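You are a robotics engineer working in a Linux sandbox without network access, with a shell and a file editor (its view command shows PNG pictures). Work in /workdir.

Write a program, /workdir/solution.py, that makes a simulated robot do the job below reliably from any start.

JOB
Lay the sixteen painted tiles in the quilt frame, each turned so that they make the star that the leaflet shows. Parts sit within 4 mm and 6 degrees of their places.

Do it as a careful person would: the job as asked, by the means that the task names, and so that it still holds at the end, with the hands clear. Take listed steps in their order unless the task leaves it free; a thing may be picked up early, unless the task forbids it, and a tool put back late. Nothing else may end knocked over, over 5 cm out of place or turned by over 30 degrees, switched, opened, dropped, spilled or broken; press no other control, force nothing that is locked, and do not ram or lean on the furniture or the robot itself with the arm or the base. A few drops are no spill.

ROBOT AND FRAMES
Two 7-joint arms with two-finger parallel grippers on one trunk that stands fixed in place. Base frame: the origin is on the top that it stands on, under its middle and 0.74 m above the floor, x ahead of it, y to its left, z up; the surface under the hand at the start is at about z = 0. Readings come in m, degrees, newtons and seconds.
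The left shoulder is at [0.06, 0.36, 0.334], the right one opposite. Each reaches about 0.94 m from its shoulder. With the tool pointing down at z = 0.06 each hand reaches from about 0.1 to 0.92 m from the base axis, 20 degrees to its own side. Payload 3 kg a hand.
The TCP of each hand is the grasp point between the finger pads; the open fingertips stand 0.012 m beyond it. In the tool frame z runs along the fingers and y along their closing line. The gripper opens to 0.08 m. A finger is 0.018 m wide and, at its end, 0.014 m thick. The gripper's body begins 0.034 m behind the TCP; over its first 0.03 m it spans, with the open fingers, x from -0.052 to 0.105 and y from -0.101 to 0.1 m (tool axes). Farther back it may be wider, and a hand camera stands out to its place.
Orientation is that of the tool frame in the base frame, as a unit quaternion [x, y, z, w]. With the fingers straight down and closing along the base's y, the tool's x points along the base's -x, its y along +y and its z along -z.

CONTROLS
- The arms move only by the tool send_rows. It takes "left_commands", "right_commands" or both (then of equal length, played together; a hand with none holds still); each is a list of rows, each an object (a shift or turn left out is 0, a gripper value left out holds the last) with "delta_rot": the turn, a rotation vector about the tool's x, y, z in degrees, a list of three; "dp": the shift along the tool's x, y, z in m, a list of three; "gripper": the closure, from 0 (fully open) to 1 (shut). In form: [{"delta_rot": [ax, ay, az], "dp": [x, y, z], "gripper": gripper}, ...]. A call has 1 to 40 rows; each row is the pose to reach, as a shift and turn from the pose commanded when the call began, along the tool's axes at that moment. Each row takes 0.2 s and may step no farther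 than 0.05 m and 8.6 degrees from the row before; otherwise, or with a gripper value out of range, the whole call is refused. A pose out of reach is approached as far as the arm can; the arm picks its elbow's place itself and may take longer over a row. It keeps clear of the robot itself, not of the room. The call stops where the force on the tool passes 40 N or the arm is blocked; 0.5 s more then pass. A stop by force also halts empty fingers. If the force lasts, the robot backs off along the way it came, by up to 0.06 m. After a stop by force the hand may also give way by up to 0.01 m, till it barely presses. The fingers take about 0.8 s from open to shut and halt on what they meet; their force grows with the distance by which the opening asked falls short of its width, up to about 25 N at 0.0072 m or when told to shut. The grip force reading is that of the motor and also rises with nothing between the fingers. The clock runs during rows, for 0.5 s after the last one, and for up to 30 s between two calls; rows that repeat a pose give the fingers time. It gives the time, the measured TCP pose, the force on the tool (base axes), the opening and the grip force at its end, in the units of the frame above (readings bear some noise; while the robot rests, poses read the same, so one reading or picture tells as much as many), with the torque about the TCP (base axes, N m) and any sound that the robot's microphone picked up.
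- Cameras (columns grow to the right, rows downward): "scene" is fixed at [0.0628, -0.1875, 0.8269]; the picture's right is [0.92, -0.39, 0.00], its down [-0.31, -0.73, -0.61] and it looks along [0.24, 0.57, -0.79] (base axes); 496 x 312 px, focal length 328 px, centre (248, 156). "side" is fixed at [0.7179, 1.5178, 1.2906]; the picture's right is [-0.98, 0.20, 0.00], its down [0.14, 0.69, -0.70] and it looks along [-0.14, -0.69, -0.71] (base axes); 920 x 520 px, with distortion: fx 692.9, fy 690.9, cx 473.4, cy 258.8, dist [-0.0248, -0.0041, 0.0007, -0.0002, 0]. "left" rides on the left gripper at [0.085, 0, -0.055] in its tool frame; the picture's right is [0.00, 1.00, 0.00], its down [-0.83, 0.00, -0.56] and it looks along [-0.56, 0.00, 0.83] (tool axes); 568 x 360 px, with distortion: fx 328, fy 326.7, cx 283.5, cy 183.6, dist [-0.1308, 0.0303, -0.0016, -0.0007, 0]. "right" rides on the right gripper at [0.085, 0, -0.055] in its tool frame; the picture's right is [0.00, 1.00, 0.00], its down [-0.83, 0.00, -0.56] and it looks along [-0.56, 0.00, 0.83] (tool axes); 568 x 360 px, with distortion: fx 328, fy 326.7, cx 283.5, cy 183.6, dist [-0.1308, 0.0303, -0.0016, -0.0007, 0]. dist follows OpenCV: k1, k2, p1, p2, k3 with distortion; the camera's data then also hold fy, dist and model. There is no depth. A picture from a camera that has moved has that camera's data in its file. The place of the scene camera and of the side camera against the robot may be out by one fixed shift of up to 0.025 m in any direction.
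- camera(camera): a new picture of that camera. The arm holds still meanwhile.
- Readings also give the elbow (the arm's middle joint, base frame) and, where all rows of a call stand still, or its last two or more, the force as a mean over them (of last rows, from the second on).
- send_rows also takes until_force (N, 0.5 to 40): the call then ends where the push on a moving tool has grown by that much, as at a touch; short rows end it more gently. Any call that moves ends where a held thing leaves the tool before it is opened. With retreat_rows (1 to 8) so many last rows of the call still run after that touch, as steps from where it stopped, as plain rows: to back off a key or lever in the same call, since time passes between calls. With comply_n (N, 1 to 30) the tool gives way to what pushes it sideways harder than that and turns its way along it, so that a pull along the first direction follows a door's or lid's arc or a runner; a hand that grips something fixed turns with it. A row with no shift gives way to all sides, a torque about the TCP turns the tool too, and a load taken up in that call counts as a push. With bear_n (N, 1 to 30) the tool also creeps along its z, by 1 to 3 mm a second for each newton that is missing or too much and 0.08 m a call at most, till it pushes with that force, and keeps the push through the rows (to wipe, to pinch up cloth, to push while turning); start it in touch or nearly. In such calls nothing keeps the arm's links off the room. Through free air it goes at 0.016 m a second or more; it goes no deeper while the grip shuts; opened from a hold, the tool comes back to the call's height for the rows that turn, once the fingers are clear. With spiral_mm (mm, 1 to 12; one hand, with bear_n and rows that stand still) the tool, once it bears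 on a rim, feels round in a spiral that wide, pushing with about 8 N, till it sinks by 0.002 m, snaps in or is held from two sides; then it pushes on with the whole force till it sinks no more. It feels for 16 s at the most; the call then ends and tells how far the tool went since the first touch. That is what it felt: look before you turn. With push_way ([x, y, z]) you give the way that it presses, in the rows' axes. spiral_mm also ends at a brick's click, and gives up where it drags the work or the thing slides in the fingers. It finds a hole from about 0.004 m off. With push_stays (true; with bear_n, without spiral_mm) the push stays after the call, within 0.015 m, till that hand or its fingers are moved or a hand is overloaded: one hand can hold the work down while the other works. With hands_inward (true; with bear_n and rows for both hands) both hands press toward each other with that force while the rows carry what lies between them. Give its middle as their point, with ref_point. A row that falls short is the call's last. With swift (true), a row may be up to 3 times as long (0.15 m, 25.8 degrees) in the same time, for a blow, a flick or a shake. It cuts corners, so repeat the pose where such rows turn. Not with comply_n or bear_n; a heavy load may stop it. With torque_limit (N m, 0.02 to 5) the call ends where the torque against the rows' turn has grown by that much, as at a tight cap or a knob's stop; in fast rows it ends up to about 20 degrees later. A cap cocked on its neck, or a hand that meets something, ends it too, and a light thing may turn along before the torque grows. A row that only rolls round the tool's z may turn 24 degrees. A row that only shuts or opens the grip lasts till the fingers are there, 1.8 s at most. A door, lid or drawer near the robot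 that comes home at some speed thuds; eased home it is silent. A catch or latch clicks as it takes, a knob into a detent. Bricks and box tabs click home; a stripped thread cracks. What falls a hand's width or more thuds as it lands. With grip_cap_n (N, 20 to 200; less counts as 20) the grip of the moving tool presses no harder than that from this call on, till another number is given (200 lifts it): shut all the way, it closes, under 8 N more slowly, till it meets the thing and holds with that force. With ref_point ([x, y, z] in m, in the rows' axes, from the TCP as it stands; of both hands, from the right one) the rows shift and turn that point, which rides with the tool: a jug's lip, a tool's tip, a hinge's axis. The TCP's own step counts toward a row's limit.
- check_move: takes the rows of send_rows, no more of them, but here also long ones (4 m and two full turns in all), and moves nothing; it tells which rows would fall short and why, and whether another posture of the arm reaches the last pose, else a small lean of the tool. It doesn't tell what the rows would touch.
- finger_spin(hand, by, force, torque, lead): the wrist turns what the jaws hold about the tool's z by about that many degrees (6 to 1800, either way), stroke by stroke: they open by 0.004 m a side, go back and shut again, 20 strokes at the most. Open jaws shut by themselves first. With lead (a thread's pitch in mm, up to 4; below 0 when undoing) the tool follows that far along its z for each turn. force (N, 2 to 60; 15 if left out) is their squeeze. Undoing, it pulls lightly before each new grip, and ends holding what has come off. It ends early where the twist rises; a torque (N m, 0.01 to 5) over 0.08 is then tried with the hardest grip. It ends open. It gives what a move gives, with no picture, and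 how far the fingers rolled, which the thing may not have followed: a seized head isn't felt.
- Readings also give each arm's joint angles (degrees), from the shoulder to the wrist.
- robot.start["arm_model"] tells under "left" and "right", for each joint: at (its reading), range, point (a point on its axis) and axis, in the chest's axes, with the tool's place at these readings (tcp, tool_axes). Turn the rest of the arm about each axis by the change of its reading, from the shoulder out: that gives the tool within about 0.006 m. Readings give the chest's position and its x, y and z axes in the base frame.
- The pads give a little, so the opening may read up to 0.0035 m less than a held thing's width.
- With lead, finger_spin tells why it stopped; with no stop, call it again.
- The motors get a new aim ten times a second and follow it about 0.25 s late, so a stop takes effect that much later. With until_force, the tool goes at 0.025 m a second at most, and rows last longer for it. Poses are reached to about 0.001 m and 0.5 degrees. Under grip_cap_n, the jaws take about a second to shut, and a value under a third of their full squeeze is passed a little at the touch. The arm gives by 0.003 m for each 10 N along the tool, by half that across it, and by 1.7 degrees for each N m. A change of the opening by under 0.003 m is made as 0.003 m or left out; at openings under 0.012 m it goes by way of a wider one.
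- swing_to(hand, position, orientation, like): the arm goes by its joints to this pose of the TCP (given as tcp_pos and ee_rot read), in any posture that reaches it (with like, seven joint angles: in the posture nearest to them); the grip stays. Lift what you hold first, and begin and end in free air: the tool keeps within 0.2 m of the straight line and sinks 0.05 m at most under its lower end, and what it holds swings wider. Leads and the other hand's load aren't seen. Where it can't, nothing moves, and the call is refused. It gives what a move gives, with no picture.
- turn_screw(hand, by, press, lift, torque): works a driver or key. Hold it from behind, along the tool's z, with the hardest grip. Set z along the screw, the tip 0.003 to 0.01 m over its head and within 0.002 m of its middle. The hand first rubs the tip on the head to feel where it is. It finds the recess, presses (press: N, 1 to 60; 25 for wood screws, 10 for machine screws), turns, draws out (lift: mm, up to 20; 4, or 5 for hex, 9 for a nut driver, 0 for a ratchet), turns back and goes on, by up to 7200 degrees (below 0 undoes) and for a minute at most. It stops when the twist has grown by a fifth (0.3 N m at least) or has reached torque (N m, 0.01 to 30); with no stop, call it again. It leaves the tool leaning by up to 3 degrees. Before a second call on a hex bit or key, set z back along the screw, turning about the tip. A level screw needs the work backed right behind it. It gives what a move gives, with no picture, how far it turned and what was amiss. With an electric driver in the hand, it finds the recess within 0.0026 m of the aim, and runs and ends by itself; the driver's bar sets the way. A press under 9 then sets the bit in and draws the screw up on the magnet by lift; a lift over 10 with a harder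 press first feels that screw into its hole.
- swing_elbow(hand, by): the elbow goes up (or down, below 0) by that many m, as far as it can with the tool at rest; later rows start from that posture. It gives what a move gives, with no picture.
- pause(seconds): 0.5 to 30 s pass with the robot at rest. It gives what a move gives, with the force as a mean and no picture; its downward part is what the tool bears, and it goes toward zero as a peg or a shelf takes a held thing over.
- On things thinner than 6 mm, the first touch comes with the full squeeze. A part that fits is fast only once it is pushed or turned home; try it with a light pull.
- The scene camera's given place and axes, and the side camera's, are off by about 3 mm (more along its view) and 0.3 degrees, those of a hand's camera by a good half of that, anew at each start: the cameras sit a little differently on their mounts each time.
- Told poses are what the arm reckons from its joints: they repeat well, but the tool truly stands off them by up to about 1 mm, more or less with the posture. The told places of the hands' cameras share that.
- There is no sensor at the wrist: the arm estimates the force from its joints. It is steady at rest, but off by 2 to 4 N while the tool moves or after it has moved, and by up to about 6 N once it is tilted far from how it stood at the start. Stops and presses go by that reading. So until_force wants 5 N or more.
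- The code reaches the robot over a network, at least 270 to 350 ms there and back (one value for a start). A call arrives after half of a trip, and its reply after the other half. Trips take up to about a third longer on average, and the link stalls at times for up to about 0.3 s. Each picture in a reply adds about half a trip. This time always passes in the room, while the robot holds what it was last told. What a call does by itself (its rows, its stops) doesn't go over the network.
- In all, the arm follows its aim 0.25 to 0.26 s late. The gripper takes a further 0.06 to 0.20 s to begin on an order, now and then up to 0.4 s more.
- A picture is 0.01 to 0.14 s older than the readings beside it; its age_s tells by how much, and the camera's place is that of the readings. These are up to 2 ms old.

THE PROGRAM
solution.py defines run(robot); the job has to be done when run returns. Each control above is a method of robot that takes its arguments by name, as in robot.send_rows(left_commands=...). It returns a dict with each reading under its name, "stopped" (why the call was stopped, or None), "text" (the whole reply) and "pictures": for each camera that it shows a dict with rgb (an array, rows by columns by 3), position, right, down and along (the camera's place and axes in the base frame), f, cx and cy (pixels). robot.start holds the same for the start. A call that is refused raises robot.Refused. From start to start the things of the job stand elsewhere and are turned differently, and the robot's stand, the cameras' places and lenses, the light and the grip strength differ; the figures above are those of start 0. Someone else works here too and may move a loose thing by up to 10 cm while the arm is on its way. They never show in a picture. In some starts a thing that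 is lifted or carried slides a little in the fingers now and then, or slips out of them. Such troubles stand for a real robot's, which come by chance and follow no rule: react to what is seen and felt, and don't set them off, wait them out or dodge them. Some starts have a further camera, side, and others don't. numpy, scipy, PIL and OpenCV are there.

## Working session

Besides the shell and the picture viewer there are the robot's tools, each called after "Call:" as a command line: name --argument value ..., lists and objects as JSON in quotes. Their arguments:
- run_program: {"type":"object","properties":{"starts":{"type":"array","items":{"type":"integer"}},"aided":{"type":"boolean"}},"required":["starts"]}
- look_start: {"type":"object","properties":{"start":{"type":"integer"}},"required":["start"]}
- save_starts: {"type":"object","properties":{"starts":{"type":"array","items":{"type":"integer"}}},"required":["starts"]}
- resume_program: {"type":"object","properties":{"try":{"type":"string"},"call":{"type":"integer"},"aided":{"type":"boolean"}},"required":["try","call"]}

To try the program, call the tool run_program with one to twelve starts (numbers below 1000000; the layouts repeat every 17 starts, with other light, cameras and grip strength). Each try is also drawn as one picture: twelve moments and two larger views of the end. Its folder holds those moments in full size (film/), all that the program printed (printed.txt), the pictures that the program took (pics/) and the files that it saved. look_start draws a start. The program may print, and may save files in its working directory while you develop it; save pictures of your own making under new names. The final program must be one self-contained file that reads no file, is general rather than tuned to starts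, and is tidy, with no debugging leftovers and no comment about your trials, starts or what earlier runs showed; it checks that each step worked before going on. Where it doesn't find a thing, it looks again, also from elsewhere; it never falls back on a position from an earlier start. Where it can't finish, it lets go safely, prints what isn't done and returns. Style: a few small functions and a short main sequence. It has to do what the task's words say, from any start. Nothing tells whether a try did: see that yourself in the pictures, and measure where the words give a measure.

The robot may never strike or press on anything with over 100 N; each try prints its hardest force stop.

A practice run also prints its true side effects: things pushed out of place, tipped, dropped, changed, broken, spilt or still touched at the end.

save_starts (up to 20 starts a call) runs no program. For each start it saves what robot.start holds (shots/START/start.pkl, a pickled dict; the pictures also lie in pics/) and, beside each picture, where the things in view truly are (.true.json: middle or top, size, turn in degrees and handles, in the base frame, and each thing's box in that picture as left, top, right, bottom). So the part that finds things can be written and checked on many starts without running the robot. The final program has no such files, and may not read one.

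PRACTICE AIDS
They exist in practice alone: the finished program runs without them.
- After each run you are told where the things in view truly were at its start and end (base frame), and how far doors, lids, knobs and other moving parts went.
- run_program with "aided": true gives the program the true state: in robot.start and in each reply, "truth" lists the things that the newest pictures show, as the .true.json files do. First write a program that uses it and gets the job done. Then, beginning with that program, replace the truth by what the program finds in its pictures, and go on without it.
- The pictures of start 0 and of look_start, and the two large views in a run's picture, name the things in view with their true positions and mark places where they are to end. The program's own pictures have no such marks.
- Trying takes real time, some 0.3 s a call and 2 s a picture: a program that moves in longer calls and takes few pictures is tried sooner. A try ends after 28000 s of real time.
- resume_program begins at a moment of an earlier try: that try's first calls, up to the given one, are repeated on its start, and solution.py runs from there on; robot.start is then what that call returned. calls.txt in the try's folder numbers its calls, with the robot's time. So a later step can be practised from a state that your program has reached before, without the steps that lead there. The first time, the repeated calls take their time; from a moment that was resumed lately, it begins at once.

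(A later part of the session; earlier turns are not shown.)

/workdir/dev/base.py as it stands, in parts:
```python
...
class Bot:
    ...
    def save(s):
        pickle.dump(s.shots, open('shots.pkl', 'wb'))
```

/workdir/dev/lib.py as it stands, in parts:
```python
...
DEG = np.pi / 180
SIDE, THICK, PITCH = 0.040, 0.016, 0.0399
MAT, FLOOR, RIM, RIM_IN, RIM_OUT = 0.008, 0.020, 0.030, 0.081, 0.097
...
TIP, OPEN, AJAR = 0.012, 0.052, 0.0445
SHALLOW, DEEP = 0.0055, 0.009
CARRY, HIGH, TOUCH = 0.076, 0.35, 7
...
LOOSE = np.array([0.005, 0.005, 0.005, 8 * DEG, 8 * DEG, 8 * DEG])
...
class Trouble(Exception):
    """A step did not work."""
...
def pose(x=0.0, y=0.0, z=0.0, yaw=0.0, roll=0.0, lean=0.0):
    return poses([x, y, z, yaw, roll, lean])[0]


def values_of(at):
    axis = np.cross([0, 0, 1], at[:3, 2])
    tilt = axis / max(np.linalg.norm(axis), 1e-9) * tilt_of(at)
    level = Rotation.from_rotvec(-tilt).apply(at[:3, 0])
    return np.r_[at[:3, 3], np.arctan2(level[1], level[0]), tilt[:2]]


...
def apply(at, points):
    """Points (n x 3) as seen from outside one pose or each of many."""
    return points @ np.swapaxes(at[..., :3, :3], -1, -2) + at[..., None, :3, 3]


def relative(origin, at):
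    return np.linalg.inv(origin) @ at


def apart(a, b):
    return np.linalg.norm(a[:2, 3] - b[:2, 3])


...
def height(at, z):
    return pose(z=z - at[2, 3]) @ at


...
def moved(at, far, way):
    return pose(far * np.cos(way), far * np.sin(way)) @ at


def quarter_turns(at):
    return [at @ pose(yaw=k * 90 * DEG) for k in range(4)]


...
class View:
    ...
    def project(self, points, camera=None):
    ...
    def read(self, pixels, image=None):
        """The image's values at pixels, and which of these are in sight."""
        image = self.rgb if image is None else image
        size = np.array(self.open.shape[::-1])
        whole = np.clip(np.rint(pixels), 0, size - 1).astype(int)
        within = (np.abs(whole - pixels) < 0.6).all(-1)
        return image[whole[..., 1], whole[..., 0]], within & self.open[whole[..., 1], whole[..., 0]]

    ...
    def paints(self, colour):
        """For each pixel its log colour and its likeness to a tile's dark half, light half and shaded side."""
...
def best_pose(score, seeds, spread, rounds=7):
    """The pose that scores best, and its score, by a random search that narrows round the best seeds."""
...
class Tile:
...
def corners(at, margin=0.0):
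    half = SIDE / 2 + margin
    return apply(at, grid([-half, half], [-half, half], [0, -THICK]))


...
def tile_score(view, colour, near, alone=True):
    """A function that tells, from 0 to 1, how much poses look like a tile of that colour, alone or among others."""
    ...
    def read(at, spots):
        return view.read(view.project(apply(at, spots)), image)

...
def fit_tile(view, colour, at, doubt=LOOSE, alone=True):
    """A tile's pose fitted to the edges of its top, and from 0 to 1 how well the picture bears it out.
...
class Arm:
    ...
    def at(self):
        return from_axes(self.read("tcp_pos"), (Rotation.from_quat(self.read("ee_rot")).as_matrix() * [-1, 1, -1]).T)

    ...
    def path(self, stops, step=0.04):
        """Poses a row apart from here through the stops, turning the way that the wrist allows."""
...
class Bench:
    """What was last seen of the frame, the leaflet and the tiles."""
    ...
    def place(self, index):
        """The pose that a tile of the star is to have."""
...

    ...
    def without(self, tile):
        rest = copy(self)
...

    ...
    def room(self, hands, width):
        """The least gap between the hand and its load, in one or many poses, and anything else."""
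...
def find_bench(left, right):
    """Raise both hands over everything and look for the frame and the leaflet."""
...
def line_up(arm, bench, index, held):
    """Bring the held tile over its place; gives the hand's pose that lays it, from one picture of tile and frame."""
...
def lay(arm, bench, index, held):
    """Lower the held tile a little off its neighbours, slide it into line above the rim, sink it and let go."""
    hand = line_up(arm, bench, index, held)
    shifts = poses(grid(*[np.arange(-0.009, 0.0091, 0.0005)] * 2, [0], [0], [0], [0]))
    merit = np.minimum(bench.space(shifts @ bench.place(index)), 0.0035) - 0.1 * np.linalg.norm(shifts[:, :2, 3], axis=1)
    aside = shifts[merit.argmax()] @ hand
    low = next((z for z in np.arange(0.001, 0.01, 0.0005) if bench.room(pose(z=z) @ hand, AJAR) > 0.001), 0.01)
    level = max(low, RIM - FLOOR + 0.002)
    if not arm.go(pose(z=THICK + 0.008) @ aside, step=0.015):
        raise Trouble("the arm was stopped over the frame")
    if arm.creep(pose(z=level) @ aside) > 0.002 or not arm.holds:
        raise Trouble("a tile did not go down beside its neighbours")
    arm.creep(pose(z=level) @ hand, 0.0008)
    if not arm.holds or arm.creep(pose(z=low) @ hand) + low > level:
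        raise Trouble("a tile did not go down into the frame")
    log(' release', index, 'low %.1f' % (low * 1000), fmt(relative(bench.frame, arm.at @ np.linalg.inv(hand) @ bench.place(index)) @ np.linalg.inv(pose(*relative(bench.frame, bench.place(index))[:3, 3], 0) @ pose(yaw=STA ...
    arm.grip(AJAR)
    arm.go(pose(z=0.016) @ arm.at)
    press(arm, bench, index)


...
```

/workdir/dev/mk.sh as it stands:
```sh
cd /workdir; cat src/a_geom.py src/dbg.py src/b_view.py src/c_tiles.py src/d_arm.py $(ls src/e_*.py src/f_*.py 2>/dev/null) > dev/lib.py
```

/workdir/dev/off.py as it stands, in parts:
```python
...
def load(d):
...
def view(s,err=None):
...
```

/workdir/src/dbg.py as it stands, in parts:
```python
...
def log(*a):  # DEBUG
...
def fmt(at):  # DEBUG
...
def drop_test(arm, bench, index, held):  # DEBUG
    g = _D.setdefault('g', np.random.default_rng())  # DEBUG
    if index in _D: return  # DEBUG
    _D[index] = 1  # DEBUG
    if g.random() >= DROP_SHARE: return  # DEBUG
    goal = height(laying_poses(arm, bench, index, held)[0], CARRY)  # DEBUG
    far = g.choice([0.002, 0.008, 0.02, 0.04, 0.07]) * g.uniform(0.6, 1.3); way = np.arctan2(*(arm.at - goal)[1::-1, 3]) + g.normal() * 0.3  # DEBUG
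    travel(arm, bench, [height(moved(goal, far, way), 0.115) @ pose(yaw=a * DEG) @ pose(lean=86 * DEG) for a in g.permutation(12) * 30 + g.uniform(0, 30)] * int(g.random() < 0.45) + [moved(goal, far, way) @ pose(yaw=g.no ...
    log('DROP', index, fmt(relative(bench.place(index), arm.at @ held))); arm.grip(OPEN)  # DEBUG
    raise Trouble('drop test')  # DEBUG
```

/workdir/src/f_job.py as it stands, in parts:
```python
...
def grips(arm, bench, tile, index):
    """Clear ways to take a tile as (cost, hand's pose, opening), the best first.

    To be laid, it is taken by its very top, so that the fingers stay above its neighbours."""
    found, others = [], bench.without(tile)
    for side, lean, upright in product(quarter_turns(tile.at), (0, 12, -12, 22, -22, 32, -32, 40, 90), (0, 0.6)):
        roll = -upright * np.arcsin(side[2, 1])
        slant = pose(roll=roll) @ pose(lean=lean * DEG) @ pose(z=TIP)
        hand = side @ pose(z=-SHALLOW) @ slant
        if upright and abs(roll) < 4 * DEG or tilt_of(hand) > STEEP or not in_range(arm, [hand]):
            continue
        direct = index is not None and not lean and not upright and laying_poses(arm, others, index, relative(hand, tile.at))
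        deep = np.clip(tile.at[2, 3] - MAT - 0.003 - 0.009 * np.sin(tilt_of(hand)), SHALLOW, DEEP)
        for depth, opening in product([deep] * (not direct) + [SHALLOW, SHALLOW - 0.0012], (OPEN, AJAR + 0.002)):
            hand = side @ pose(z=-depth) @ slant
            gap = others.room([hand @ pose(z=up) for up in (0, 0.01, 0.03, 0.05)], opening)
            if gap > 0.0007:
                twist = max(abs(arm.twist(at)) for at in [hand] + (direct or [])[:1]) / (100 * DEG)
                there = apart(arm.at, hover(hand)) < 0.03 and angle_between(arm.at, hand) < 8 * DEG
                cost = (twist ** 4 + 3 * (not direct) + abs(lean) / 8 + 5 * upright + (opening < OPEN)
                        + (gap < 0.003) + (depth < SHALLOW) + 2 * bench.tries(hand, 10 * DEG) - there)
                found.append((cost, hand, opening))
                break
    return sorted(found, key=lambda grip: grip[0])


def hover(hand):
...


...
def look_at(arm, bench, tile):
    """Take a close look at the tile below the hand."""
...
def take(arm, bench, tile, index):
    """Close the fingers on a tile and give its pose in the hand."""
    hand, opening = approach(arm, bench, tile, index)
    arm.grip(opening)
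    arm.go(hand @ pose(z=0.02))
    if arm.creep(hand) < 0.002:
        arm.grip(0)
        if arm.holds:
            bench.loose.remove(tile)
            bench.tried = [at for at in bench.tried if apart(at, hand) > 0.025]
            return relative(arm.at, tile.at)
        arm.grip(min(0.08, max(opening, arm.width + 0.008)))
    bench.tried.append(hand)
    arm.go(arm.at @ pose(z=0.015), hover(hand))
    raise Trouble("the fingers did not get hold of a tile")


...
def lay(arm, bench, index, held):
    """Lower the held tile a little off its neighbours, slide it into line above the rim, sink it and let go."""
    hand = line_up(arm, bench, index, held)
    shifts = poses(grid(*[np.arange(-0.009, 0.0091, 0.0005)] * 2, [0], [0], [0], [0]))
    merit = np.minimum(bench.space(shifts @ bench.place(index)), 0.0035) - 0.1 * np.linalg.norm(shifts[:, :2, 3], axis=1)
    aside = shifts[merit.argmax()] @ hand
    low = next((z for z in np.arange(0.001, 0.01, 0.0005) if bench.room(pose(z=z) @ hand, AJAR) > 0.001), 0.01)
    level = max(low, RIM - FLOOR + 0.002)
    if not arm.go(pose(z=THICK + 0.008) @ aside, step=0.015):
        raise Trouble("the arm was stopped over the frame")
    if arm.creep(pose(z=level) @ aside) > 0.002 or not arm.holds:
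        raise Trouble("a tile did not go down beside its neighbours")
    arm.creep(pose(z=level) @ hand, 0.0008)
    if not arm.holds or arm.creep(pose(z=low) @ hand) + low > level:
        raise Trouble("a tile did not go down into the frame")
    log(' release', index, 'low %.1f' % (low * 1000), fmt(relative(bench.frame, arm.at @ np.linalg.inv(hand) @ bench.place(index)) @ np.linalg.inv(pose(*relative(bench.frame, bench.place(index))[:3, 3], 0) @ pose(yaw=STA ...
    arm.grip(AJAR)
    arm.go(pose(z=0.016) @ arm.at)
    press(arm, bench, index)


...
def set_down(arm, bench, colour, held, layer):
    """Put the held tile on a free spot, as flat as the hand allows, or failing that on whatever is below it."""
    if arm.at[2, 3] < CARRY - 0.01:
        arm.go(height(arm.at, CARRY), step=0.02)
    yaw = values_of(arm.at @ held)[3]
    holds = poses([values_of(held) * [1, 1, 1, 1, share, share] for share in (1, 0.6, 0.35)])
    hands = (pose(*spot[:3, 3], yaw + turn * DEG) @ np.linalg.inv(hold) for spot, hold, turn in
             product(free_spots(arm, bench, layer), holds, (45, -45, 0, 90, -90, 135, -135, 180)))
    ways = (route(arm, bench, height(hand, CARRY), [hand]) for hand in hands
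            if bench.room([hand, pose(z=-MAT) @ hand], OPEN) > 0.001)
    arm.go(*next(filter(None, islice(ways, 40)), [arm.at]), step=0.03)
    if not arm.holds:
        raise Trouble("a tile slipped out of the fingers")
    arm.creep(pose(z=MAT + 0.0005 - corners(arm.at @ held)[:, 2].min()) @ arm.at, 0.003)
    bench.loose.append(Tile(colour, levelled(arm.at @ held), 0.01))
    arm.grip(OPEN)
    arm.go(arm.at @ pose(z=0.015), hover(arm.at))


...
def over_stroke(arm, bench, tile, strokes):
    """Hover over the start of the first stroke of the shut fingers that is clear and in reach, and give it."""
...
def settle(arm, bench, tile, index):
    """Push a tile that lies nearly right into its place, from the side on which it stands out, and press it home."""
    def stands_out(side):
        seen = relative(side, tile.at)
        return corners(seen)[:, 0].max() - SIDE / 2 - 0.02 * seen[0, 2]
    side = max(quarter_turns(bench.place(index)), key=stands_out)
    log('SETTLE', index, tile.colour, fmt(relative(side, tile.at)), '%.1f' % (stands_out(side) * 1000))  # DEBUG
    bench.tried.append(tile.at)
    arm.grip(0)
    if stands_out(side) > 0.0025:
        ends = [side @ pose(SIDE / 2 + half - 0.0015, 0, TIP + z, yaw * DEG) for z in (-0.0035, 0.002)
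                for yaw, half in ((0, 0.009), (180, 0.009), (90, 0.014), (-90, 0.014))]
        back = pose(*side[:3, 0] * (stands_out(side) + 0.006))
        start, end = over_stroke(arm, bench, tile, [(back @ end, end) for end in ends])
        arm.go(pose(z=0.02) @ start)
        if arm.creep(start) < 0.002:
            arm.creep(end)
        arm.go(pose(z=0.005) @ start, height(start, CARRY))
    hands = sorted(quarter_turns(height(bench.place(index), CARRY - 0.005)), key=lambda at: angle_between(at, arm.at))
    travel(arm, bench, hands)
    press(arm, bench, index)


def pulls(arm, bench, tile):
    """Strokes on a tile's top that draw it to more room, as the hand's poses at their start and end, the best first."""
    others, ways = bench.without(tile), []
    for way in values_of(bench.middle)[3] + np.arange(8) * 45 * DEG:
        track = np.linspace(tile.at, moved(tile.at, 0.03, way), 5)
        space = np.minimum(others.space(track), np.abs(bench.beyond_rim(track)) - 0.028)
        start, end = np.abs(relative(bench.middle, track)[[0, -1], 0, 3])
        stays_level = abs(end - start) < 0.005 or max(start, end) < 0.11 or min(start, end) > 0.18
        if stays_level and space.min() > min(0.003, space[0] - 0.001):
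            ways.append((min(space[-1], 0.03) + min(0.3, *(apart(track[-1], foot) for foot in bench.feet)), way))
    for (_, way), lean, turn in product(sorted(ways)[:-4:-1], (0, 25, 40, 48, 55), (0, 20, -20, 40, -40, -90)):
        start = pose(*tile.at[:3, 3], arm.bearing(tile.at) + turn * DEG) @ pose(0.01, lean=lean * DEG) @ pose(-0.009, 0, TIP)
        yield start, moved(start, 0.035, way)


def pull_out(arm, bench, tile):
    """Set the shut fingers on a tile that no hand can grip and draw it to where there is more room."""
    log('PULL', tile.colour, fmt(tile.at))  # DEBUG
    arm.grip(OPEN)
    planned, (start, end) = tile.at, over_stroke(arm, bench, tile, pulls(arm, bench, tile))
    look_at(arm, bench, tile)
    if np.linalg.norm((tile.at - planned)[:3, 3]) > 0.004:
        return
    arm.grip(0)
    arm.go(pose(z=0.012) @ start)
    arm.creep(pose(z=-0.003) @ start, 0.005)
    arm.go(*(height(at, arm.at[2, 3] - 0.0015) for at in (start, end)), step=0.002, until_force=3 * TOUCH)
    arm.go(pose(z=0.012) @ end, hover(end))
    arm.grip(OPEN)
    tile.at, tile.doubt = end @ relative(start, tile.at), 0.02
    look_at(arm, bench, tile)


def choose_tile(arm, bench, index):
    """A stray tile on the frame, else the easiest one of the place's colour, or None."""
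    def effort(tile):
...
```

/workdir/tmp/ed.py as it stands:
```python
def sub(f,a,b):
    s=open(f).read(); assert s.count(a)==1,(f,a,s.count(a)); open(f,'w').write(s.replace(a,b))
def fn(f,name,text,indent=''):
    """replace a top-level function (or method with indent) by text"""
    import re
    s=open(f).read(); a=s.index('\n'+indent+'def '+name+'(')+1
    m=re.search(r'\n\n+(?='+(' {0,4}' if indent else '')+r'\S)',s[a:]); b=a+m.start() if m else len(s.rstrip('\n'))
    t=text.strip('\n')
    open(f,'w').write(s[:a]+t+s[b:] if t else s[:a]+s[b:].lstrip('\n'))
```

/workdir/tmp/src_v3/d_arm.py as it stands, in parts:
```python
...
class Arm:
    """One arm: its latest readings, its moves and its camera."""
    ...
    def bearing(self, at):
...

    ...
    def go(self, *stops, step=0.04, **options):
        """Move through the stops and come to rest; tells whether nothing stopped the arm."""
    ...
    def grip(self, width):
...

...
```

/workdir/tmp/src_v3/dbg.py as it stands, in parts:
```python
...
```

```bash
cd /workdir; cat > tmp/q.py <<'E'
import sys; sys.path.insert(0,'dev')
from off import *
lib.log=lambda *a:0
for d,ks,col in [('015_start23',(26,27,36,38,42),'red'),('015_start25',(59,60,61),'blue'),('013_start18',(127,),'red')]:
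    S=load('runs/'+d)
    for k in ks:
        s=S[k]; v=view(s); t=[t for t in s['truth'] if 'tile' in t['name'] and 80<t['tilt']<100][0]
        seeds=[values_of(pose(*t['centre'],y*DEG)@pose(lean=90*DEG)@q) for y in range(0,360,3) for q in quarter_turns(pose(z=.008))]
        sc=tile_score(v,col,pose(*t['centre'])); at,m=best_pose(sc,seeds,LOOSE*.2); f=fit_tile(v,col,at)
        P=apply(at,np.array([[.008,.008,0],[-.008,-.008,0]])); px=v.project(P); e=relative(at,v.camera)[:3,3]
        print(d,k,'%.2f top %.2f fit %.2f elev %.2f'%(m,tile_score(v,col,at,False)(at[None])[0],f[1],e[2]/np.linalg.norm(e)),(v.read(px)[0]*255).astype(int).tolist(),v.read(px,v.paints(col))[0][:,3:5].round(1).astype(float).round(1).tolist())
E
python3 tmp/q.py
```

```text
015_start23 26 0.47 top 0.47 fit 0.38 elev 0.44 [[28, 2, 2], [68, 57, 37]] [[1.0, 0.0], [0.0, 0.4]]
015_start23 27 0.34 top 0.36 fit 0.00 elev 0.25 [[47, 8, 7], [117, 113, 109]] [[1.0, 0.0], [0.0, 1.0]]
015_start23 36 0.66 top 0.66 fit 0.46 elev 0.25 [[59, 21, 19], [90, 80, 60]] [[1.0, 0.0], [0.0, 1.0]]
015_start23 38 0.47 top 0.47 fit 0.20 elev 0.43 [[21, 6, 5], [70, 52, 34]] [[1.0, 0.0], [0.0, 0.0]]
015_start23 42 0.49 top 0.49 fit 0.23 elev 0.41 [[29, 10, 8], [75, 55, 36]] [[1.0, 0.0], [0.0, 0.0]]
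015_start25 59 0.36 top 0.36 fit 0.21 elev 0.53 [[15, 28, 62], [84, 53, 3]] [[1.0, 0.0], [0.0, 0.3]]
015_start25 60 0.36 top 0.47 fit 0.13 elev 0.28 [[14, 27, 59], [84, 55, 7]] [[1.0, 0.0], [0.0, 0.4]]
015_start25 61 0.47 top 0.47 fit 0.00 elev 0.24 [[14, 20, 41], [73, 50, 7]] [[1.0, 0.0], [0.0, 0.8]]
013_start18 127 0.52 top 0.60 fit 0.42 elev 0.25 [[126, 33, 30], [177, 155, 113]] [[1.0, 0.0], [0.0, 1.0]]
```

```bash
cd /workdir; python3 - <<'E'
import sys; sys.path.insert(0,'tmp')
from ed import *
fn('src/d_arm.py','creep','''
    def creep(self, *stops, within=0.0015):
        """Feel a way through the stops, ever more slowly where a light touch halts the hand.

        Gives the height that is left to go."""
        loaded = self.holds
        for stop in stops:
            for step in (0.004, 0.0015, 0.001):
                self.go(stop, step=step, until_force=TOUCH)
                short = np.linalg.norm((self.at - stop)[:3, 3])
                if short < within or loaded != self.holds:
                    break
            if short > 0.004 or loaded != self.holds:
                break
        return self.at[2, 3] - stops[-1][2, 3]
''','    ')
f='src/f_job.py'
sub(f,'''    arm.go(hand @ pose(z=0.02))
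    if arm.creep(hand) < 0.002:''','''    if arm.creep(hand @ pose(z=0.02), hand) < 0.002:''')
sub(f,'''    if not arm.go(pose(z=THICK + 0.008) @ aside, step=0.015):
        raise Trouble("the arm was stopped over the frame")
    if arm.creep(pose(z=level) @ aside)''','''    if arm.creep(pose(z=THICK + 0.008) @ aside, pose(z=level) @ aside)''')
sub(f,"@ hand, 0.0008)","@ hand, within=0.0008)")
sub(f,"@ arm.at, 0.003)","@ arm.at, within=0.003)")
sub(f,'''        arm.go(pose(z=0.02) @ start)
        if arm.creep(start) < 0.002:''','''        if arm.creep(pose(z=0.02) @ start, start) < 0.002:''')
sub(f,"CARRY - 0.005))","CARRY))")
sub(f,"pose(SIDE / 2 + half - 0.0015, 0, TIP + z, yaw * DEG) for z in (-0.0035, 0.002)\n                for yaw",
      "pose(SIDE / 2 + half - 0.0015, relative(side, tile.at)[1, 3], TIP + z, yaw * DEG)\n                for z in (-0.0035, 0.002) for yaw")
sub(f,"(0, 12, -12, 22, -22, 32, -32, 40, 90)","(0, -6, 12, -12, 22, -22, 32, -32, 40, 90)")
sub(f,'''        for depth, opening in product([deep] * (not direct) + [SHALLOW, SHALLOW - 0.0012], (OPEN, AJAR + 0.002)):
            hand = side @ pose(z=-depth) @ slant
''','''        for back, depth, opening in product([0] + [0.011] * (not direct), [deep] * (not direct) + [SHALLOW, SHALLOW - 0.0012],
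                                            (OPEN, AJAR + 0.002)):
            hand = side @ pose(-back, 0, -depth) @ slant
''')
sub(f,"+ (opening < OPEN)\n","+ (opening < OPEN) + (back > 0)\n")
sub(f,"abs(end - start) < 0.005 or max(start, end) < 0.11 or min(start, end) > 0.18","abs(end - start) < 0.005 or (end < max(start, 0.11) if start < 0.16 else end > start)")
sub(f,'''    for (_, way), lean, turn in product(sorted(ways)[:-4:-1], (0, 25, 40, 48, 55), (0, 20, -20, 40, -40, -90)):
        start = pose(*tile.at[:3, 3], arm.bearing(tile.at) + turn * DEG) @ pose(0.01, lean=lean * DEG) @ pose(-0.009, 0, TIP)
        yield start, moved(start, 0.035, way)
''','''    yaws = [*arm.bearing(tile.at) + np.array([0, 20, -20, 40, -40, -90]) * DEG, values_of(bench.leaflet)[3]]
    for (_, way), ahead, lean, yaw in product(sorted(ways)[:-4:-1], (0.01, -0.004), (0, 25, 40, 48, 55), yaws):
        start = pose(*tile.at[:3, 3], yaw) @ pose(ahead, lean=lean * DEG) @ pose(-0.009, 0, TIP)
        yield start, moved(start, 0.024, way)
''')
fn(f,'pull_out','''
def pull_out(arm, bench, tile):
    """Set the shut fingers on a tile that no hand can grip and draw it, in short strokes, to where there is more room."""
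    log('PULL', tile.colour, fmt(tile.at))  # DEBUG
    arm.grip(OPEN)
    over_stroke(arm, bench, tile, pulls(arm, bench, tile))
    look_at(arm, bench, tile)
    origin = tile.at
    for _ in range(5):
        start, end = over_stroke(arm, bench, tile, pulls(arm, bench, tile))
        arm.grip(0)
        arm.creep(pose(z=0.012) @ start, pose(z=-0.003) @ start, within=0.005)
        arm.go(*(height(at, arm.at[2, 3] - 0.0015) for at in (start, end)), step=0.002, until_force=3 * TOUCH)
        arm.go(pose(z=0.012) @ arm.at, hover(end))
        arm.grip(OPEN)
        tile.doubt = 0.02
        look_at(arm, bench, tile)
        if apart(tile.at, origin) > 0.028:
            break
''')
E
sh dev/mk.sh; cat > tmp/r.py <<'E'
import sys; sys.path.insert(0,'dev')
from off import *
import pickle
lib.log=lambda *a:0
class R: start=pickle.load(open('shots/0/start.pkl','rb'))
arm=Arm(R,'left'); fr=pose(.406,.232,RIM,-45*DEG)
b=Bench(fr,fr@pose(.172,0,-RIM),[arm.foot,pose(.06,-.36),pose()])
for yaw in (0,15,45):
  print('yaw',yaw)
  for x in (.165,.152,.14,.125,.11,.095):
    row=''
    for y in (.34,.3,.26,.22,.18,.14,0,-.14,-.18,-.22,-.26,-.3):
        t=Tile('red',fr@pose(x,y,MAT+THICK-RIM,yaw*DEG),.003); b.loose=[t]
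        c=relative(fr,t.at); c=corners(c)
        if (np.abs(c[:,:2]).max(1)<RIM_OUT).any() or ((c[:,0]>.176)&(abs(c[:,1])<.214)).any(): row+='.'; continue
        row+='G' if grips(arm,b,t,None) else 'p' if any(b.without(t).room(np.linspace(s,e,5),0)>.001 for s,e in pulls(arm,b,t)) else 'X'
    print(x,row)
E
time python3 tmp/r.py
```

```text
yaw 0
0.165 GGG.......GG
0.152 GGGGGGGGGGGG
0.14 GGGGGGGGGGGG
0.125 GGGGGGGGGGGG
0.11 GGGGGG.GGGGG
0.095 GGGGGG.GGGGG
yaw 15
0.165 GGG.......GG
0.152 GGG......GGG
0.14 GGGGGGGGGGGG
0.125 GGGGGGGGGGGG
0.11 GGGGGG.GGGGG
0.095 GGGGGG.GGGGG
yaw 45
0.165 GGGG.....GGG
0.152 GGGG.....GGG
0.14 GGGGGpppGGGG
0.125 GGGGGG.GGGGG
0.11 GGGGGG.GGGGG
0.095 GGGGGG.GGGGG
real	0m27.055s
user	0m27.105s
sys	0m0.060s
```

```bash
cd /workdir; cat > tmp/s.py <<'E'
import sys,glob,re,numpy as np
for d in sorted(glob.glob('/workdir/runs/'+sys.argv[1])):
    F=[];k=0;ev='';out=[]
    for l in open(d+'/log.txt'):
        if l.startswith(('PLACE','SETTLE','PULL')): ev=' '.join(l.split()[:2])
        if l.startswith(' frame ('):
            F.append([float(x) for x in re.findall(r'-?[\d.]+',l)][:4])
            if len(F)>1 and np.hypot(*np.subtract(F[-1],F[-2])[:2])>1.2: out.append('%s:%.1f'%(ev,np.hypot(*np.subtract(F[-1],F[-2])[:2])))
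    print(d.split('/')[-1],np.subtract(F[-1],F[0]).round(1)[[0,1,3]],' '.join(out))
E
python3 tmp/s.py '01[235]*'; cp dev/lib.py solution.py
```

```text
012_start10 [0.6 1.  0.4] PLACE 1:1.3
012_start11 [1.4 0.8 0.1] 
012_start13 [-0.1  0.   0.1] 
012_start14 [ 4.3  3.  -0.4] PLACE 1:1.6 PLACE 10:1.6 PLACE 14:1.9
012_start15 [4.1 3.2 0.1] PLACE 1:1.3
012_start16 [ 0.  -0.1  0. ] 
012_start2 [0.1 0.1 0. ] 
012_start7 [0.  0.3 0. ] 
013_start17 [0.4 0.2 0.1] PLACE 10:1.8 PLACE 10:1.4 PLACE 15:1.6 PLACE 15:2.7 PLACE 15:1.5
013_start18 [-0.1  0.4  0. ] 
013_start20 [-0.1  0.2 -0.1] 
013_start21 [4.2 2.8 1.2] PLACE 1:2.1 PLACE 2:1.4 PLACE 6:1.6
015_start22 [ 0.3 -0.2  0. ] 
015_start23 [0.6 0.6 0. ] 
015_start25 [0.4 0.2 0.1] 
015_start26 [1.4 0.8 0. ] 
```

```bash
cd /workdir; for s in 14 15 16; do echo $s; grep -h "^ frame (\|^ release\|^ held\|frame low" runs/012_start$s/log.txt | python3 -c "
import sys,re,numpy as np
last=None;row=''
for l in sys.stdin:
    v=[float(x) for x in re.findall(r'-?[\d.]+',l)]
    if 'held' in l: row='held y %4.1f yaw %6.1f'%(v[1],v[3])
    elif 'frame low' in l: row+=' low %4.1f %4.1f'%(v[0],v[1])
    elif 'release' in l: row='%2d '%v[0]+row+' rel %4.1f %4.1f yaw %4.1f'%(v[-3],v[-2],v[5])
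    else:
        p=np.array([v[0]-v[1],v[0]+v[1]])*.7071
        if 'rel' in row: print(row,'moved',(p-last).round(1))
        last=p;row=''
" | head -11; done
```

```text
14
 0 held y  0.9 yaw   90.0 low  0.0 -0.2 rel  0.5  0.1 yaw -0.2 moved [ 0.  -0.1]
 1 held y  0.8 yaw -179.7 low  0.4  0.0 rel -0.2  0.2 yaw  0.1 moved [0.1 1.6]
 2 held y  0.8 yaw -179.4 low  0.5  0.5 rel -0.0  0.5 yaw  0.1 moved [-0.1  0.1]
 3 held y  0.8 yaw   89.7 low  0.7  0.4 rel  0.3  0.9 yaw  0.0 moved [ 0.1 -0. ]
 4 held y  0.7 yaw   -0.4 low -0.0 -0.5 rel  0.0 -0.2 yaw -0.1 moved [-0.3  0.1]
 5 held y  0.9 yaw   89.4 low  0.2 -0.2 rel  0.5  0.1 yaw  0.2 moved [ 0.1 -0.1]
 6 held y  0.7 yaw   -0.4 low  0.4 -0.0 rel -0.3 -0.3 yaw -0.1 moved [0.2 0.2]
 7 held y  0.7 yaw   -0.4 low  0.3 -0.3 rel  0.2 -0.1 yaw  0.4 moved [-0.1  0.1]
 8 held y  0.7 yaw -179.7 low -0.1 -0.7 rel  0.0  0.1 yaw -0.2 moved [ 0.1 -0.6]
 9 held y  0.6 yaw  179.9 low  0.8 -0.2 rel -0.2  0.1 yaw -0.1 moved [0.1 0. ]
10 held y  0.7 yaw   -0.3 low  0.6 -0.4 rel  0.6 -0.1 yaw  0.1 moved [0.2 1.6]
15
 0 held y  0.6 yaw   90.0 low  0.2 -0.1 rel -0.0  0.5 yaw  0.3 moved [ 0.  -0.1]
 1 held y  0.3 yaw  179.8 low  0.1 -0.4 rel  0.2  0.4 yaw -0.0 moved [0.1 1.3]
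 2 held y  0.4 yaw -179.4 low  0.2  0.1 rel -0.2  0.0 yaw -0.2 moved [-0.1 -0.2]
 3 held y  0.2 yaw   90.0 low  0.3  0.2 rel -0.0 -0.4 yaw -0.4 moved [-0.1  0.2]
 4 held y  0.6 yaw  -89.6 low  0.1  0.2 rel  0.1 -0.1 yaw  0.2 moved [-0.2  0.1]
 5 held y  0.3 yaw -179.9 low  0.5 -0.3 rel  0.2  0.2 yaw  0.1 moved [0.1 1. ]
 6 held y  0.4 yaw    0.0 low  0.2 -0.1 rel -0.2 -0.1 yaw -0.3 moved [ 0.1 -0.1]
 7 held y  0.6 yaw   89.9 low  0.2 -0.1 rel  0.6 -0.1 yaw  0.2 moved [0.  0.8]
 8 held y  0.5 yaw -179.7 low  0.7 -0.0 rel -0.2 -0.0 yaw  0.3 moved [-0.1  0.1]
 9 held y  0.6 yaw  -90.0 low  0.5 -0.3 rel  0.2  0.4 yaw -0.2 moved [-0.3  1. ]
10 held y  0.3 yaw   -0.4 low  0.4 -0.2 rel  1.1 -0.5 yaw -0.3 moved [0.1 0.8]
16
 0 held y  0.3 yaw   89.7 low  0.1 -0.1 rel  0.8  0.0 yaw  0.1 moved [-0.1 -0.1]
 1 held y  0.2 yaw  179.8 low  0.9 -0.8 rel  0.2  0.1 yaw  0.0 moved [0.1 0.4]
 2 held y  0.1 yaw -179.8 low  0.1 -0.4 rel  0.5 -0.1 yaw  0.0 moved [-0.1 -0.2]
 3 held y  0.1 yaw  179.8 low -0.0 -0.1 rel  0.2  0.4 yaw  0.2 moved [-0.1 -0.1]
 4 held y  0.0 yaw   -0.7 low  0.9 -0.9 rel  0.0 -0.2 yaw -0.1 moved [0.1 0.1]
 5 held y  0.2 yaw   89.2 low -0.1 -0.5 rel -0.3  0.4 yaw -0.3 moved [-0.4 -0.1]
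 6 held y  0.1 yaw   -0.6 low  0.1 -0.1 rel -0.4  0.5 yaw -0.0 moved [0.3 0. ]
 7 held y  0.2 yaw   89.5 low  0.3 -0.5 rel  0.4 -0.3 yaw  0.1 moved [-0.   0.3]
 8 held y  0.1 yaw  179.9 low  0.2 -0.1 rel  0.3 -0.2 yaw -0.1 moved [ 0.1 -0.1]
 9 held y  0.1 yaw -179.8 low  0.1 -0.1 rel  0.9 -0.1 yaw -0.2 moved [-0.4  0.1]
10 held y  0.2 yaw -179.7 low  0.1 -0.6 rel  0.2 -0.0 yaw -0.4 moved [-0.1 -0.1]
```

```bash
cd /workdir; cp dev/lib.py solution.py; cat >> solution.py <<'E'


def run(robot):
    left, right = Arm(robot, "left"), Arm(robot, "right")
    bench = find_bench(left, right)
    left.grip(0)
    f = bench.frame
    left.go(f @ pose(0, 0.055, 0.04))
    left.creep(f @ pose(0, 0.055, 0.005))
    left.go(f @ pose(0, 0.105, 0.005), step=0.003, until_force=25)
    left.go(f @ pose(0, 0.1, 0.03), f @ pose(0, -0.15, 0.3))
E
```

```text
(no output)
```

Call:
run_program --starts '[2]' --aided true

```text
start 2: the program ran to its end; ended at 33 s after 12 calls; force stops 0; side effects: none; picture: runs/016_start2/film.png
truly, at the start (base frame, m): quilt tile middle [0.75, 0.476, 0.016], turned 105.0 degrees; quilt tile middle [0.22, 0.272, 0.013], turned -139.0 degrees; quilt tile middle [0.415, 0.145, 0.016], turned -155.0 degrees; quilt tile middle [0.375, 0.089, 0.016], turned 12.0 degrees; quilt tile middle [0.663, 0.489, 0.016], turned -135.0 degrees; quilt tile middle [0.441, 0.272, 0.016], turned 121.0 degrees; quilt tile middle [0.628, 0.674, 0.015], turned -23.0 degrees; quilt tile middle [0.878, 0.507, 0.016], turned 27.0 degrees; quilt tile middle [0.336, 0.4, 0.013], turned 162.0 degrees; quilt tile middle [0.791, 0.659, 0.016], turned 39.0 degrees; quilt tile middle [0.286, 0.135, 0.016], turned -157.0 degrees; quilt tile middle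 [0.704, 0.749, 0.015], turned -153.0 degrees; quilt tile middle [0.52, 0.167, 0.016], turned 42.0 degrees; quilt tile middle [0.827, 0.582, 0.016], turned 8.0 degrees; quilt tile middle [0.489, 0.554, 0.013], turned 111.0 degrees; quilt tile middle [0.237, 0.376, 0.008], turned 98.0 degrees
truly, at the end (base frame, m): quilt tile middle [0.751, 0.477, 0.016], turned 105.0 degrees; quilt tile middle [0.22, 0.272, 0.013], turned -138.0 degrees; quilt tile middle [0.416, 0.146, 0.016], turned -155.0 degrees; quilt tile middle [0.376, 0.09, 0.016], turned 12.0 degrees; quilt tile middle [0.664, 0.49, 0.016], turned -135.0 degrees; quilt tile middle [0.442, 0.272, 0.016], turned 121.0 degrees; quilt tile middle [0.628, 0.675, 0.015], turned -23.0 degrees; quilt tile middle [0.879, 0.508, 0.016], turned 27.0 degrees; quilt tile middle [0.337, 0.4, 0.013], turned 163.0 degrees; quilt tile middle [0.791, 0.66, 0.016], turned 39.0 degrees; quilt tile middle [0.287, 0.136, 0.016], turned -157.0 degrees; quilt tile middle [0.705, 0.75, 0.015], turned -151.0 degrees; quilt tile middle [0.521, 0.168, 0.016], turned 42.0 degrees; quilt tile middle [0.827, 0.583, 0.016], turned 8.0 degrees; quilt tile middle [0.489, 0.554, 0.012], turned 112.0 degrees; quilt tile middle [0.237, 0.376, 0.008], turned 98.0 degrees
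```

```bash
cd /workdir; cp dev/lib.py solution.py; python3 -c "
import cv2,glob
i=cv2.imread(sorted(glob.glob('runs/016*/film.png'))[-1]); cv2.imwrite('tmp/a.png',cv2.resize(i[690:900,200:500],None,fx=2.5,fy=2.5,interpolation=cv2.INTER_CUBIC))"
```

```text
(no output)
```

View /workdir/tmp/a.png

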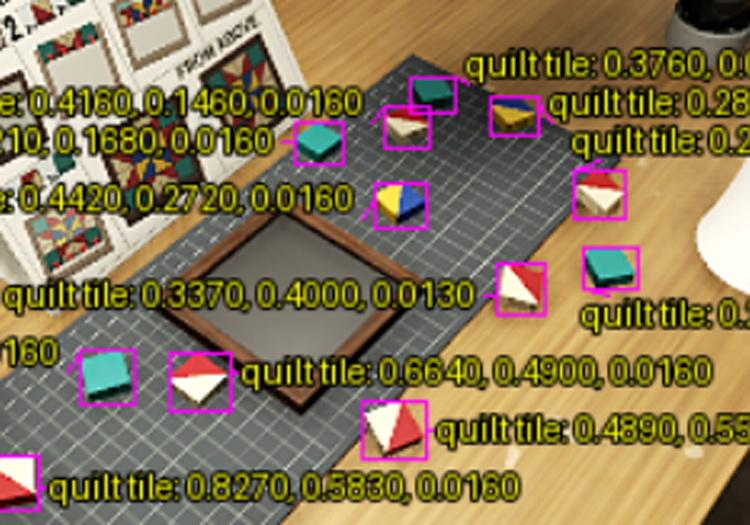

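```bash
cd /workdir; cat > tmp/u.py <<'E'
import sys,glob,re,numpy as np
R=[]
for d in sorted(glob.glob('/workdir/runs/'+sys.argv[1])):
    L=open(d+'/log.txt').read().split('\n'); last=None; row=None
    num=lambda l:[float(x) for x in re.findall(r'-?\d+\.?\d*',l)]
    for n,l in enumerate(L):
        if l.startswith(' held'): h=num(l)
        if l.startswith(' release'):
            v=num(l); g=num(L[n-1]); s=num(L[n-2]); o=num(L[n+1])
            row=[int(d.split('start')[1]),v[0],g[3],g[2]+g[8]-12-36,g[8],'stopped' in L[n-1],.7071*(s[9]+s[10]),.7071*(g[9]+g[10]),g[11],.7071*(o[-3]+o[-2]),o[-1],h[2],'stopped' in L[n+4]]
        if l.startswith(' frame ('):
            v=num(l); p=np.array([v[0]-v[1],v[0]+v[1]])*.7071
            if row: R.append(row+list(p-last))
            last=p; row=None
R=np.array(R,float); np.set_printoptions(suppress=True,linewidth=200,precision=1)
print('start cell yaw tipgap errz stop Fy_slide Fy Fz Fy_open Fz_open heldz pressstop dx dy')
m=np.hypot(R[:,-2],R[:,-1])>.75; print(R[m]); print(R[~m].mean(0),R[~m].std(0),len(R),sep='\n')
E
python3 tmp/u.py '012*'
```

```text
start cell yaw tipgap errz stop Fy_slide Fy Fz Fy_open Fz_open heldz pressstop dx dy
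[[  10.     1.  -134.6   -2.4    0.8    0.    -2.8   -4.     0.9   -0.3   -0.4   -7.8    0.    -0.1    1.3]
 [  10.     2.  -134.9   -2.8    0.4    0.    -2.6   -4.5    0.7    0.6   -1.7   -7.4    0.    -0.5   -1.1]
 [  10.    10.   -44.2    1.7    0.1    0.    -0.3    0.6   -0.7    0.6   -0.6   -6.6    0.     0.1   -0.8]
 [  10.    11.   135.4    1.5   -0.     0.    -1.4   -0.3   -2.4   -0.1   -2.1   -6.8    0.    -0.4    0.8]
 [  11.     2.  -135.2   -4.1    0.2    0.    -4.7   -3.5    3.     0.2    2.2   -6.2    1.    -0.4    0.9]
 [  11.    14.  -133.8    1.6    0.4    0.    -4.    -4.2    3.3    1.3    1.7   -6.3    0.     0.1    0.8]
 [  14.     1.  -135.5   -1.1    0.9    0.    -5.4   -4.     2.    -0.4    0.9   -9.     0.     0.1    1.6]
 [  14.    10.  -134.5    1.8    0.5    0.    -6.6   -6.4    2.3   -0.2    0.3   -7.     0.     0.2    1.6]
 [  14.    14.  -134.     1.    -0.3    0.    -5.4   -6.9    3.3    0.1    1.4   -7.2    0.     0.4    1.9]
 [  15.     1.  -134.8   -2.7    0.9    0.    -4.9   -2.4    0.3    3.1   -2.1   -7.     1.     0.1    1.3]
 [  15.     5.  -134.7    2.4    0.8    0.    -3.8   -2.5    1.7    1.4    0.3   -7.     0.     0.1    1. ]
 [  15.     7.  -134.5    1.5    0.7    0.    -4.2   -4.     2.4    2.2    1.    -7.     0.     0.     0.8]
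 [  15.     9.  -134.5    1.8    0.6    0.    -5.6   -4.2    1.5    0.2    0.2   -6.7    0.    -0.3    1. ]
 [  15.    10.  -134.5    1.6    0.1    0.    -3.9   -3.6    2.3    1.9   -0.3   -8.2    0.     0.1    0.8]]
[ 10.8   7.6 -51.1   0.1   0.2   0.   -0.3  -0.3   0.6   0.1   0.6  -6.8   0.2   0.    0. ]
[ 4.5  4.6 47.3  2.4  0.4  0.1  1.3  1.6  1.6  1.   1.5  0.7  0.4  0.2  0.2]
128
```

```bash
cd /workdir; cat > tmp/v.py <<'E'
import sys; sys.path.insert(0,'dev')
from off import *
import re
num=lambda l:[float(x) for x in re.findall(r'-?\d+\.?\d*',l)]
P=lambda v:pose(*(np.array(v[:6])*[.001,.001,.001,DEG,DEG,DEG]))
R=[]
for d in sorted(glob.glob('runs/'+sys.argv[1])):
    S=load(d); L=open(d+'/log.txt').read().split('\n'); row=None
    for n,l in enumerate(L):
        if l.startswith('  look'): k=int(l.split()[1])
        if l.startswith(' held'):
            h=num(l); v=view(S[k]); C=np.array([t['centre'] for t in S[k]['truth'] if 'tile' in t['name']])
            c=C[np.linalg.norm(C-v.hand[:3,3],axis=1).argmin()]; tr=relative(v.hand,pose(*c))[:3,3]
            e1=tr-(P(h)@pose(z=-.008))[:3,3]; e0=tr-(P(h[6:])@pose(z=-.008))[:3,3]
        if l.startswith(' release'):
            g=num(L[n-1]); hand=pose(*np.array(g[6:9])/1e3)@P(g); row=[int(d.split('start')[1]),num(l)[0],g[3],*e1*1e3,*e0*1e3]; idx=int(num(l)[0])
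            s=num(L[n-2]); F=np.array(s[9:12])@hand[:3,:3]; ez=np.array(s[6:9])@hand[:3,:3]
        if l.startswith(' frame (') and row:
            C=np.array([t['centre'] for t in S[k]['truth'] if 'tile' in t['name']]); c=C[np.linalg.norm(C-hand[:3,3],axis=1).argmin()]
            b=Bench(P(num(l)),None,[])
            R.append(row+list((relative(hand,pose(*c))[:2,3]-tr[:2])*1e3)+list((c-b.place(idx)[:3,3])@hand[:3,:2]*1e3)+[F[0],ez[0]]); row=None
R=np.array(R); np.save('tmp/v.npy',R); np.set_printoptions(precision=1)
print('start cell yaw | true-fit xyz | true-prior xyz | landed-held xy | landed-place xy | Fx errx (hand axes)')
for y in (-135,-45,45,135):
    m=abs(R[:,2]-y)<20
    if m.any(): print(m.sum(),R[m].mean(0),R[m].std(0),sep='\n')
print(R[(abs(R[:,2]+135)<20)&np.isin(R[:,0],(14,15,16,13))])
E
python3 tmp/v.py '01[235]*'
```

```text
start cell yaw | true-fit xyz | true-prior xyz | landed-held xy | landed-place xy | Fx errx (hand axes)
67
[  17.2    6.8 -134.8   -0.7    0.2    0.4    0.2    0.5    0.1    0.6   -0.7    0.4   -0.1    1.9    0.2]
[5.8 4.2 0.5 0.8 0.7 0.4 1.4 1.  0.6 1.2 1.2 1.1 1.2 2.3 0.3]
141
[ 14.9   7.3 -44.8  -0.7  -0.5   0.3   0.   -0.1   0.3  -0.8  -0.1  -1.1  -0.5  -0.2   0. ]
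[6.4 4.8 0.4 0.8 0.7 0.6 1.  0.7 0.8 1.1 0.9 1.4 1.1 1.  0.3]
22
[16.   9.1 45.2 -0.8  0.1  0.6 -0.   0.1  0.2 -0.4  0.1 -1.  -0.4 -0.4 -0. ]
[7.7 3.7 0.5 0.8 0.5 0.4 0.8 0.6 0.6 0.9 0.8 1.3 1.  0.9 0.3]
1
[ 10.   11.  135.4  -2.    0.8   0.4  -1.8   0.7   0.1   0.3  -0.7  -1.6   0.7   0.    0.5]
[0. 0. 0. 0. 0. 0. 0. 0. 0. 0. 0. 0. 0. 0. 0.]
[[  13.     1.  -135.    -1.8   -0.3    0.3   -1.1    0.2   -0.2    1.6    0.1    0.     0.2    0.6    0.4]
 [  13.     2.  -135.5   -1.9   -0.5   -0.1   -0.7    0.3   -0.2    1.     0.    -0.1    0.2   -0.3   -0.5]
 [  13.     7.  -134.8   -1.4    0.8    0.2   -1.6    0.9    0.5    1.2   -1.1    0.1   -0.4    0.4   -0.2]
 [  13.     8.  -134.9   -1.4    0.3    0.8   -0.6    1.6   -0.2    0.6   -1.4   -1.4   -0.5    0.1    0.6]
 [  13.    11.  -135.9   -0.7    0.7    1.2   -1.6    1.2    2.     0.3   -1.9    0.    -1.7    0.4   -0.2]
 [  14.     1.  -135.5   -0.3    0.5    0.5    0.3    0.5   -2.2   -1.2   -1.4    0.6   -0.8    5.4   -0.3]
 [  14.     4.  -134.3    0.3    0.6    0.9    2.3    1.9    0.    -0.4   -1.1    0.7   -0.1    1.5    0.2]
 [  14.    10.  -134.5   -0.5    0.1    0.7    2.7    1.     0.2   -0.8   -1.     1.     0.2    6.6    0.1]
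 [  14.    14.  -134.    -0.2    0.4    0.5    2.6    1.     0.1   -1.4   -1.3    1.     0.3    5.4    0. ]
 [  15.     1.  -134.8   -0.5   -0.3    0.4   -0.2    0.2    0.2   -1.    -0.4    0.1   -0.4    4.9    0.8]
 [  15.     5.  -134.7   -1.    -0.5    0.9    0.5   -0.    -0.2   -0.7   -1.5   -0.5   -1.5    3.8    0.1]
 [  15.     7.  -134.5   -0.4   -0.7    0.5    1.     0.2   -0.    -0.1   -0.4    0.7   -0.6    4.1    0.2]
 [  15.     9.  -134.5   -0.6   -1.1    0.7   -0.2   -0.7    0.3   -1.1    1.1   -0.7    0.8    5.6    0.1]
 [  15.    10.  -134.5   -0.1   -0.6    0.7    0.6   -0.3   -0.4   -1.2   -0.3    0.1    0.5    3.9    0.6]
 [  16.     1.  -134.7   -1.3   -1.5    0.5   -0.8   -1.2   -0.2    0.     0.9   -0.1    0.4   -0.1    0.5]
 [  16.     4.  -134.3   -0.7   -1.2    1.3    0.1   -0.7    0.7   -1.2   -0.8   -0.8   -1.4   -0.6    0.1]
 [  16.     7.  -134.5   -1.4   -1.2    1.    -1.5   -1.6    1.6    0.2    0.3   -0.1   -0.1    2.3    0.3]
 [  16.    11.  -135.8   -0.8   -1.1    0.3    0.7   -0.7    0.1   -0.3    0.5   -0.1    0.3    0.1    0.3]]
```

```bash
cd /workdir; python3 - <<'E'
import sys; sys.path.insert(0,'tmp')
from ed import *
f='src/f_job.py'
sub(f,'''    """Lower the held tile a little off its neighbours, slide it into line above the rim, sink it and let go."""
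    hand = line_up(arm, bench, index, held)
''','''    """Lower the held tile a little off its neighbours, slide it into line above the rim, sink it and let go.

    A row's inner tiles are left some slack, so that the frame is not shoved; its last tile closes it up."""
    slack = pose(*bench.frame[:3, 1] * -0.001 * (index % 4 in (1, 2)))
    hand = slack @ line_up(arm, bench, index, held)
''')
sub('src/dbg.py',"int(g.random() < 0.45)","int(g.random() < 0.1)")
E
sh dev/mk.sh; cp dev/lib.py solution.py; python3 -c "import solution"; python3 -m pyflakes solution.py 2>/dev/null | head
```

```text
(no output)
```

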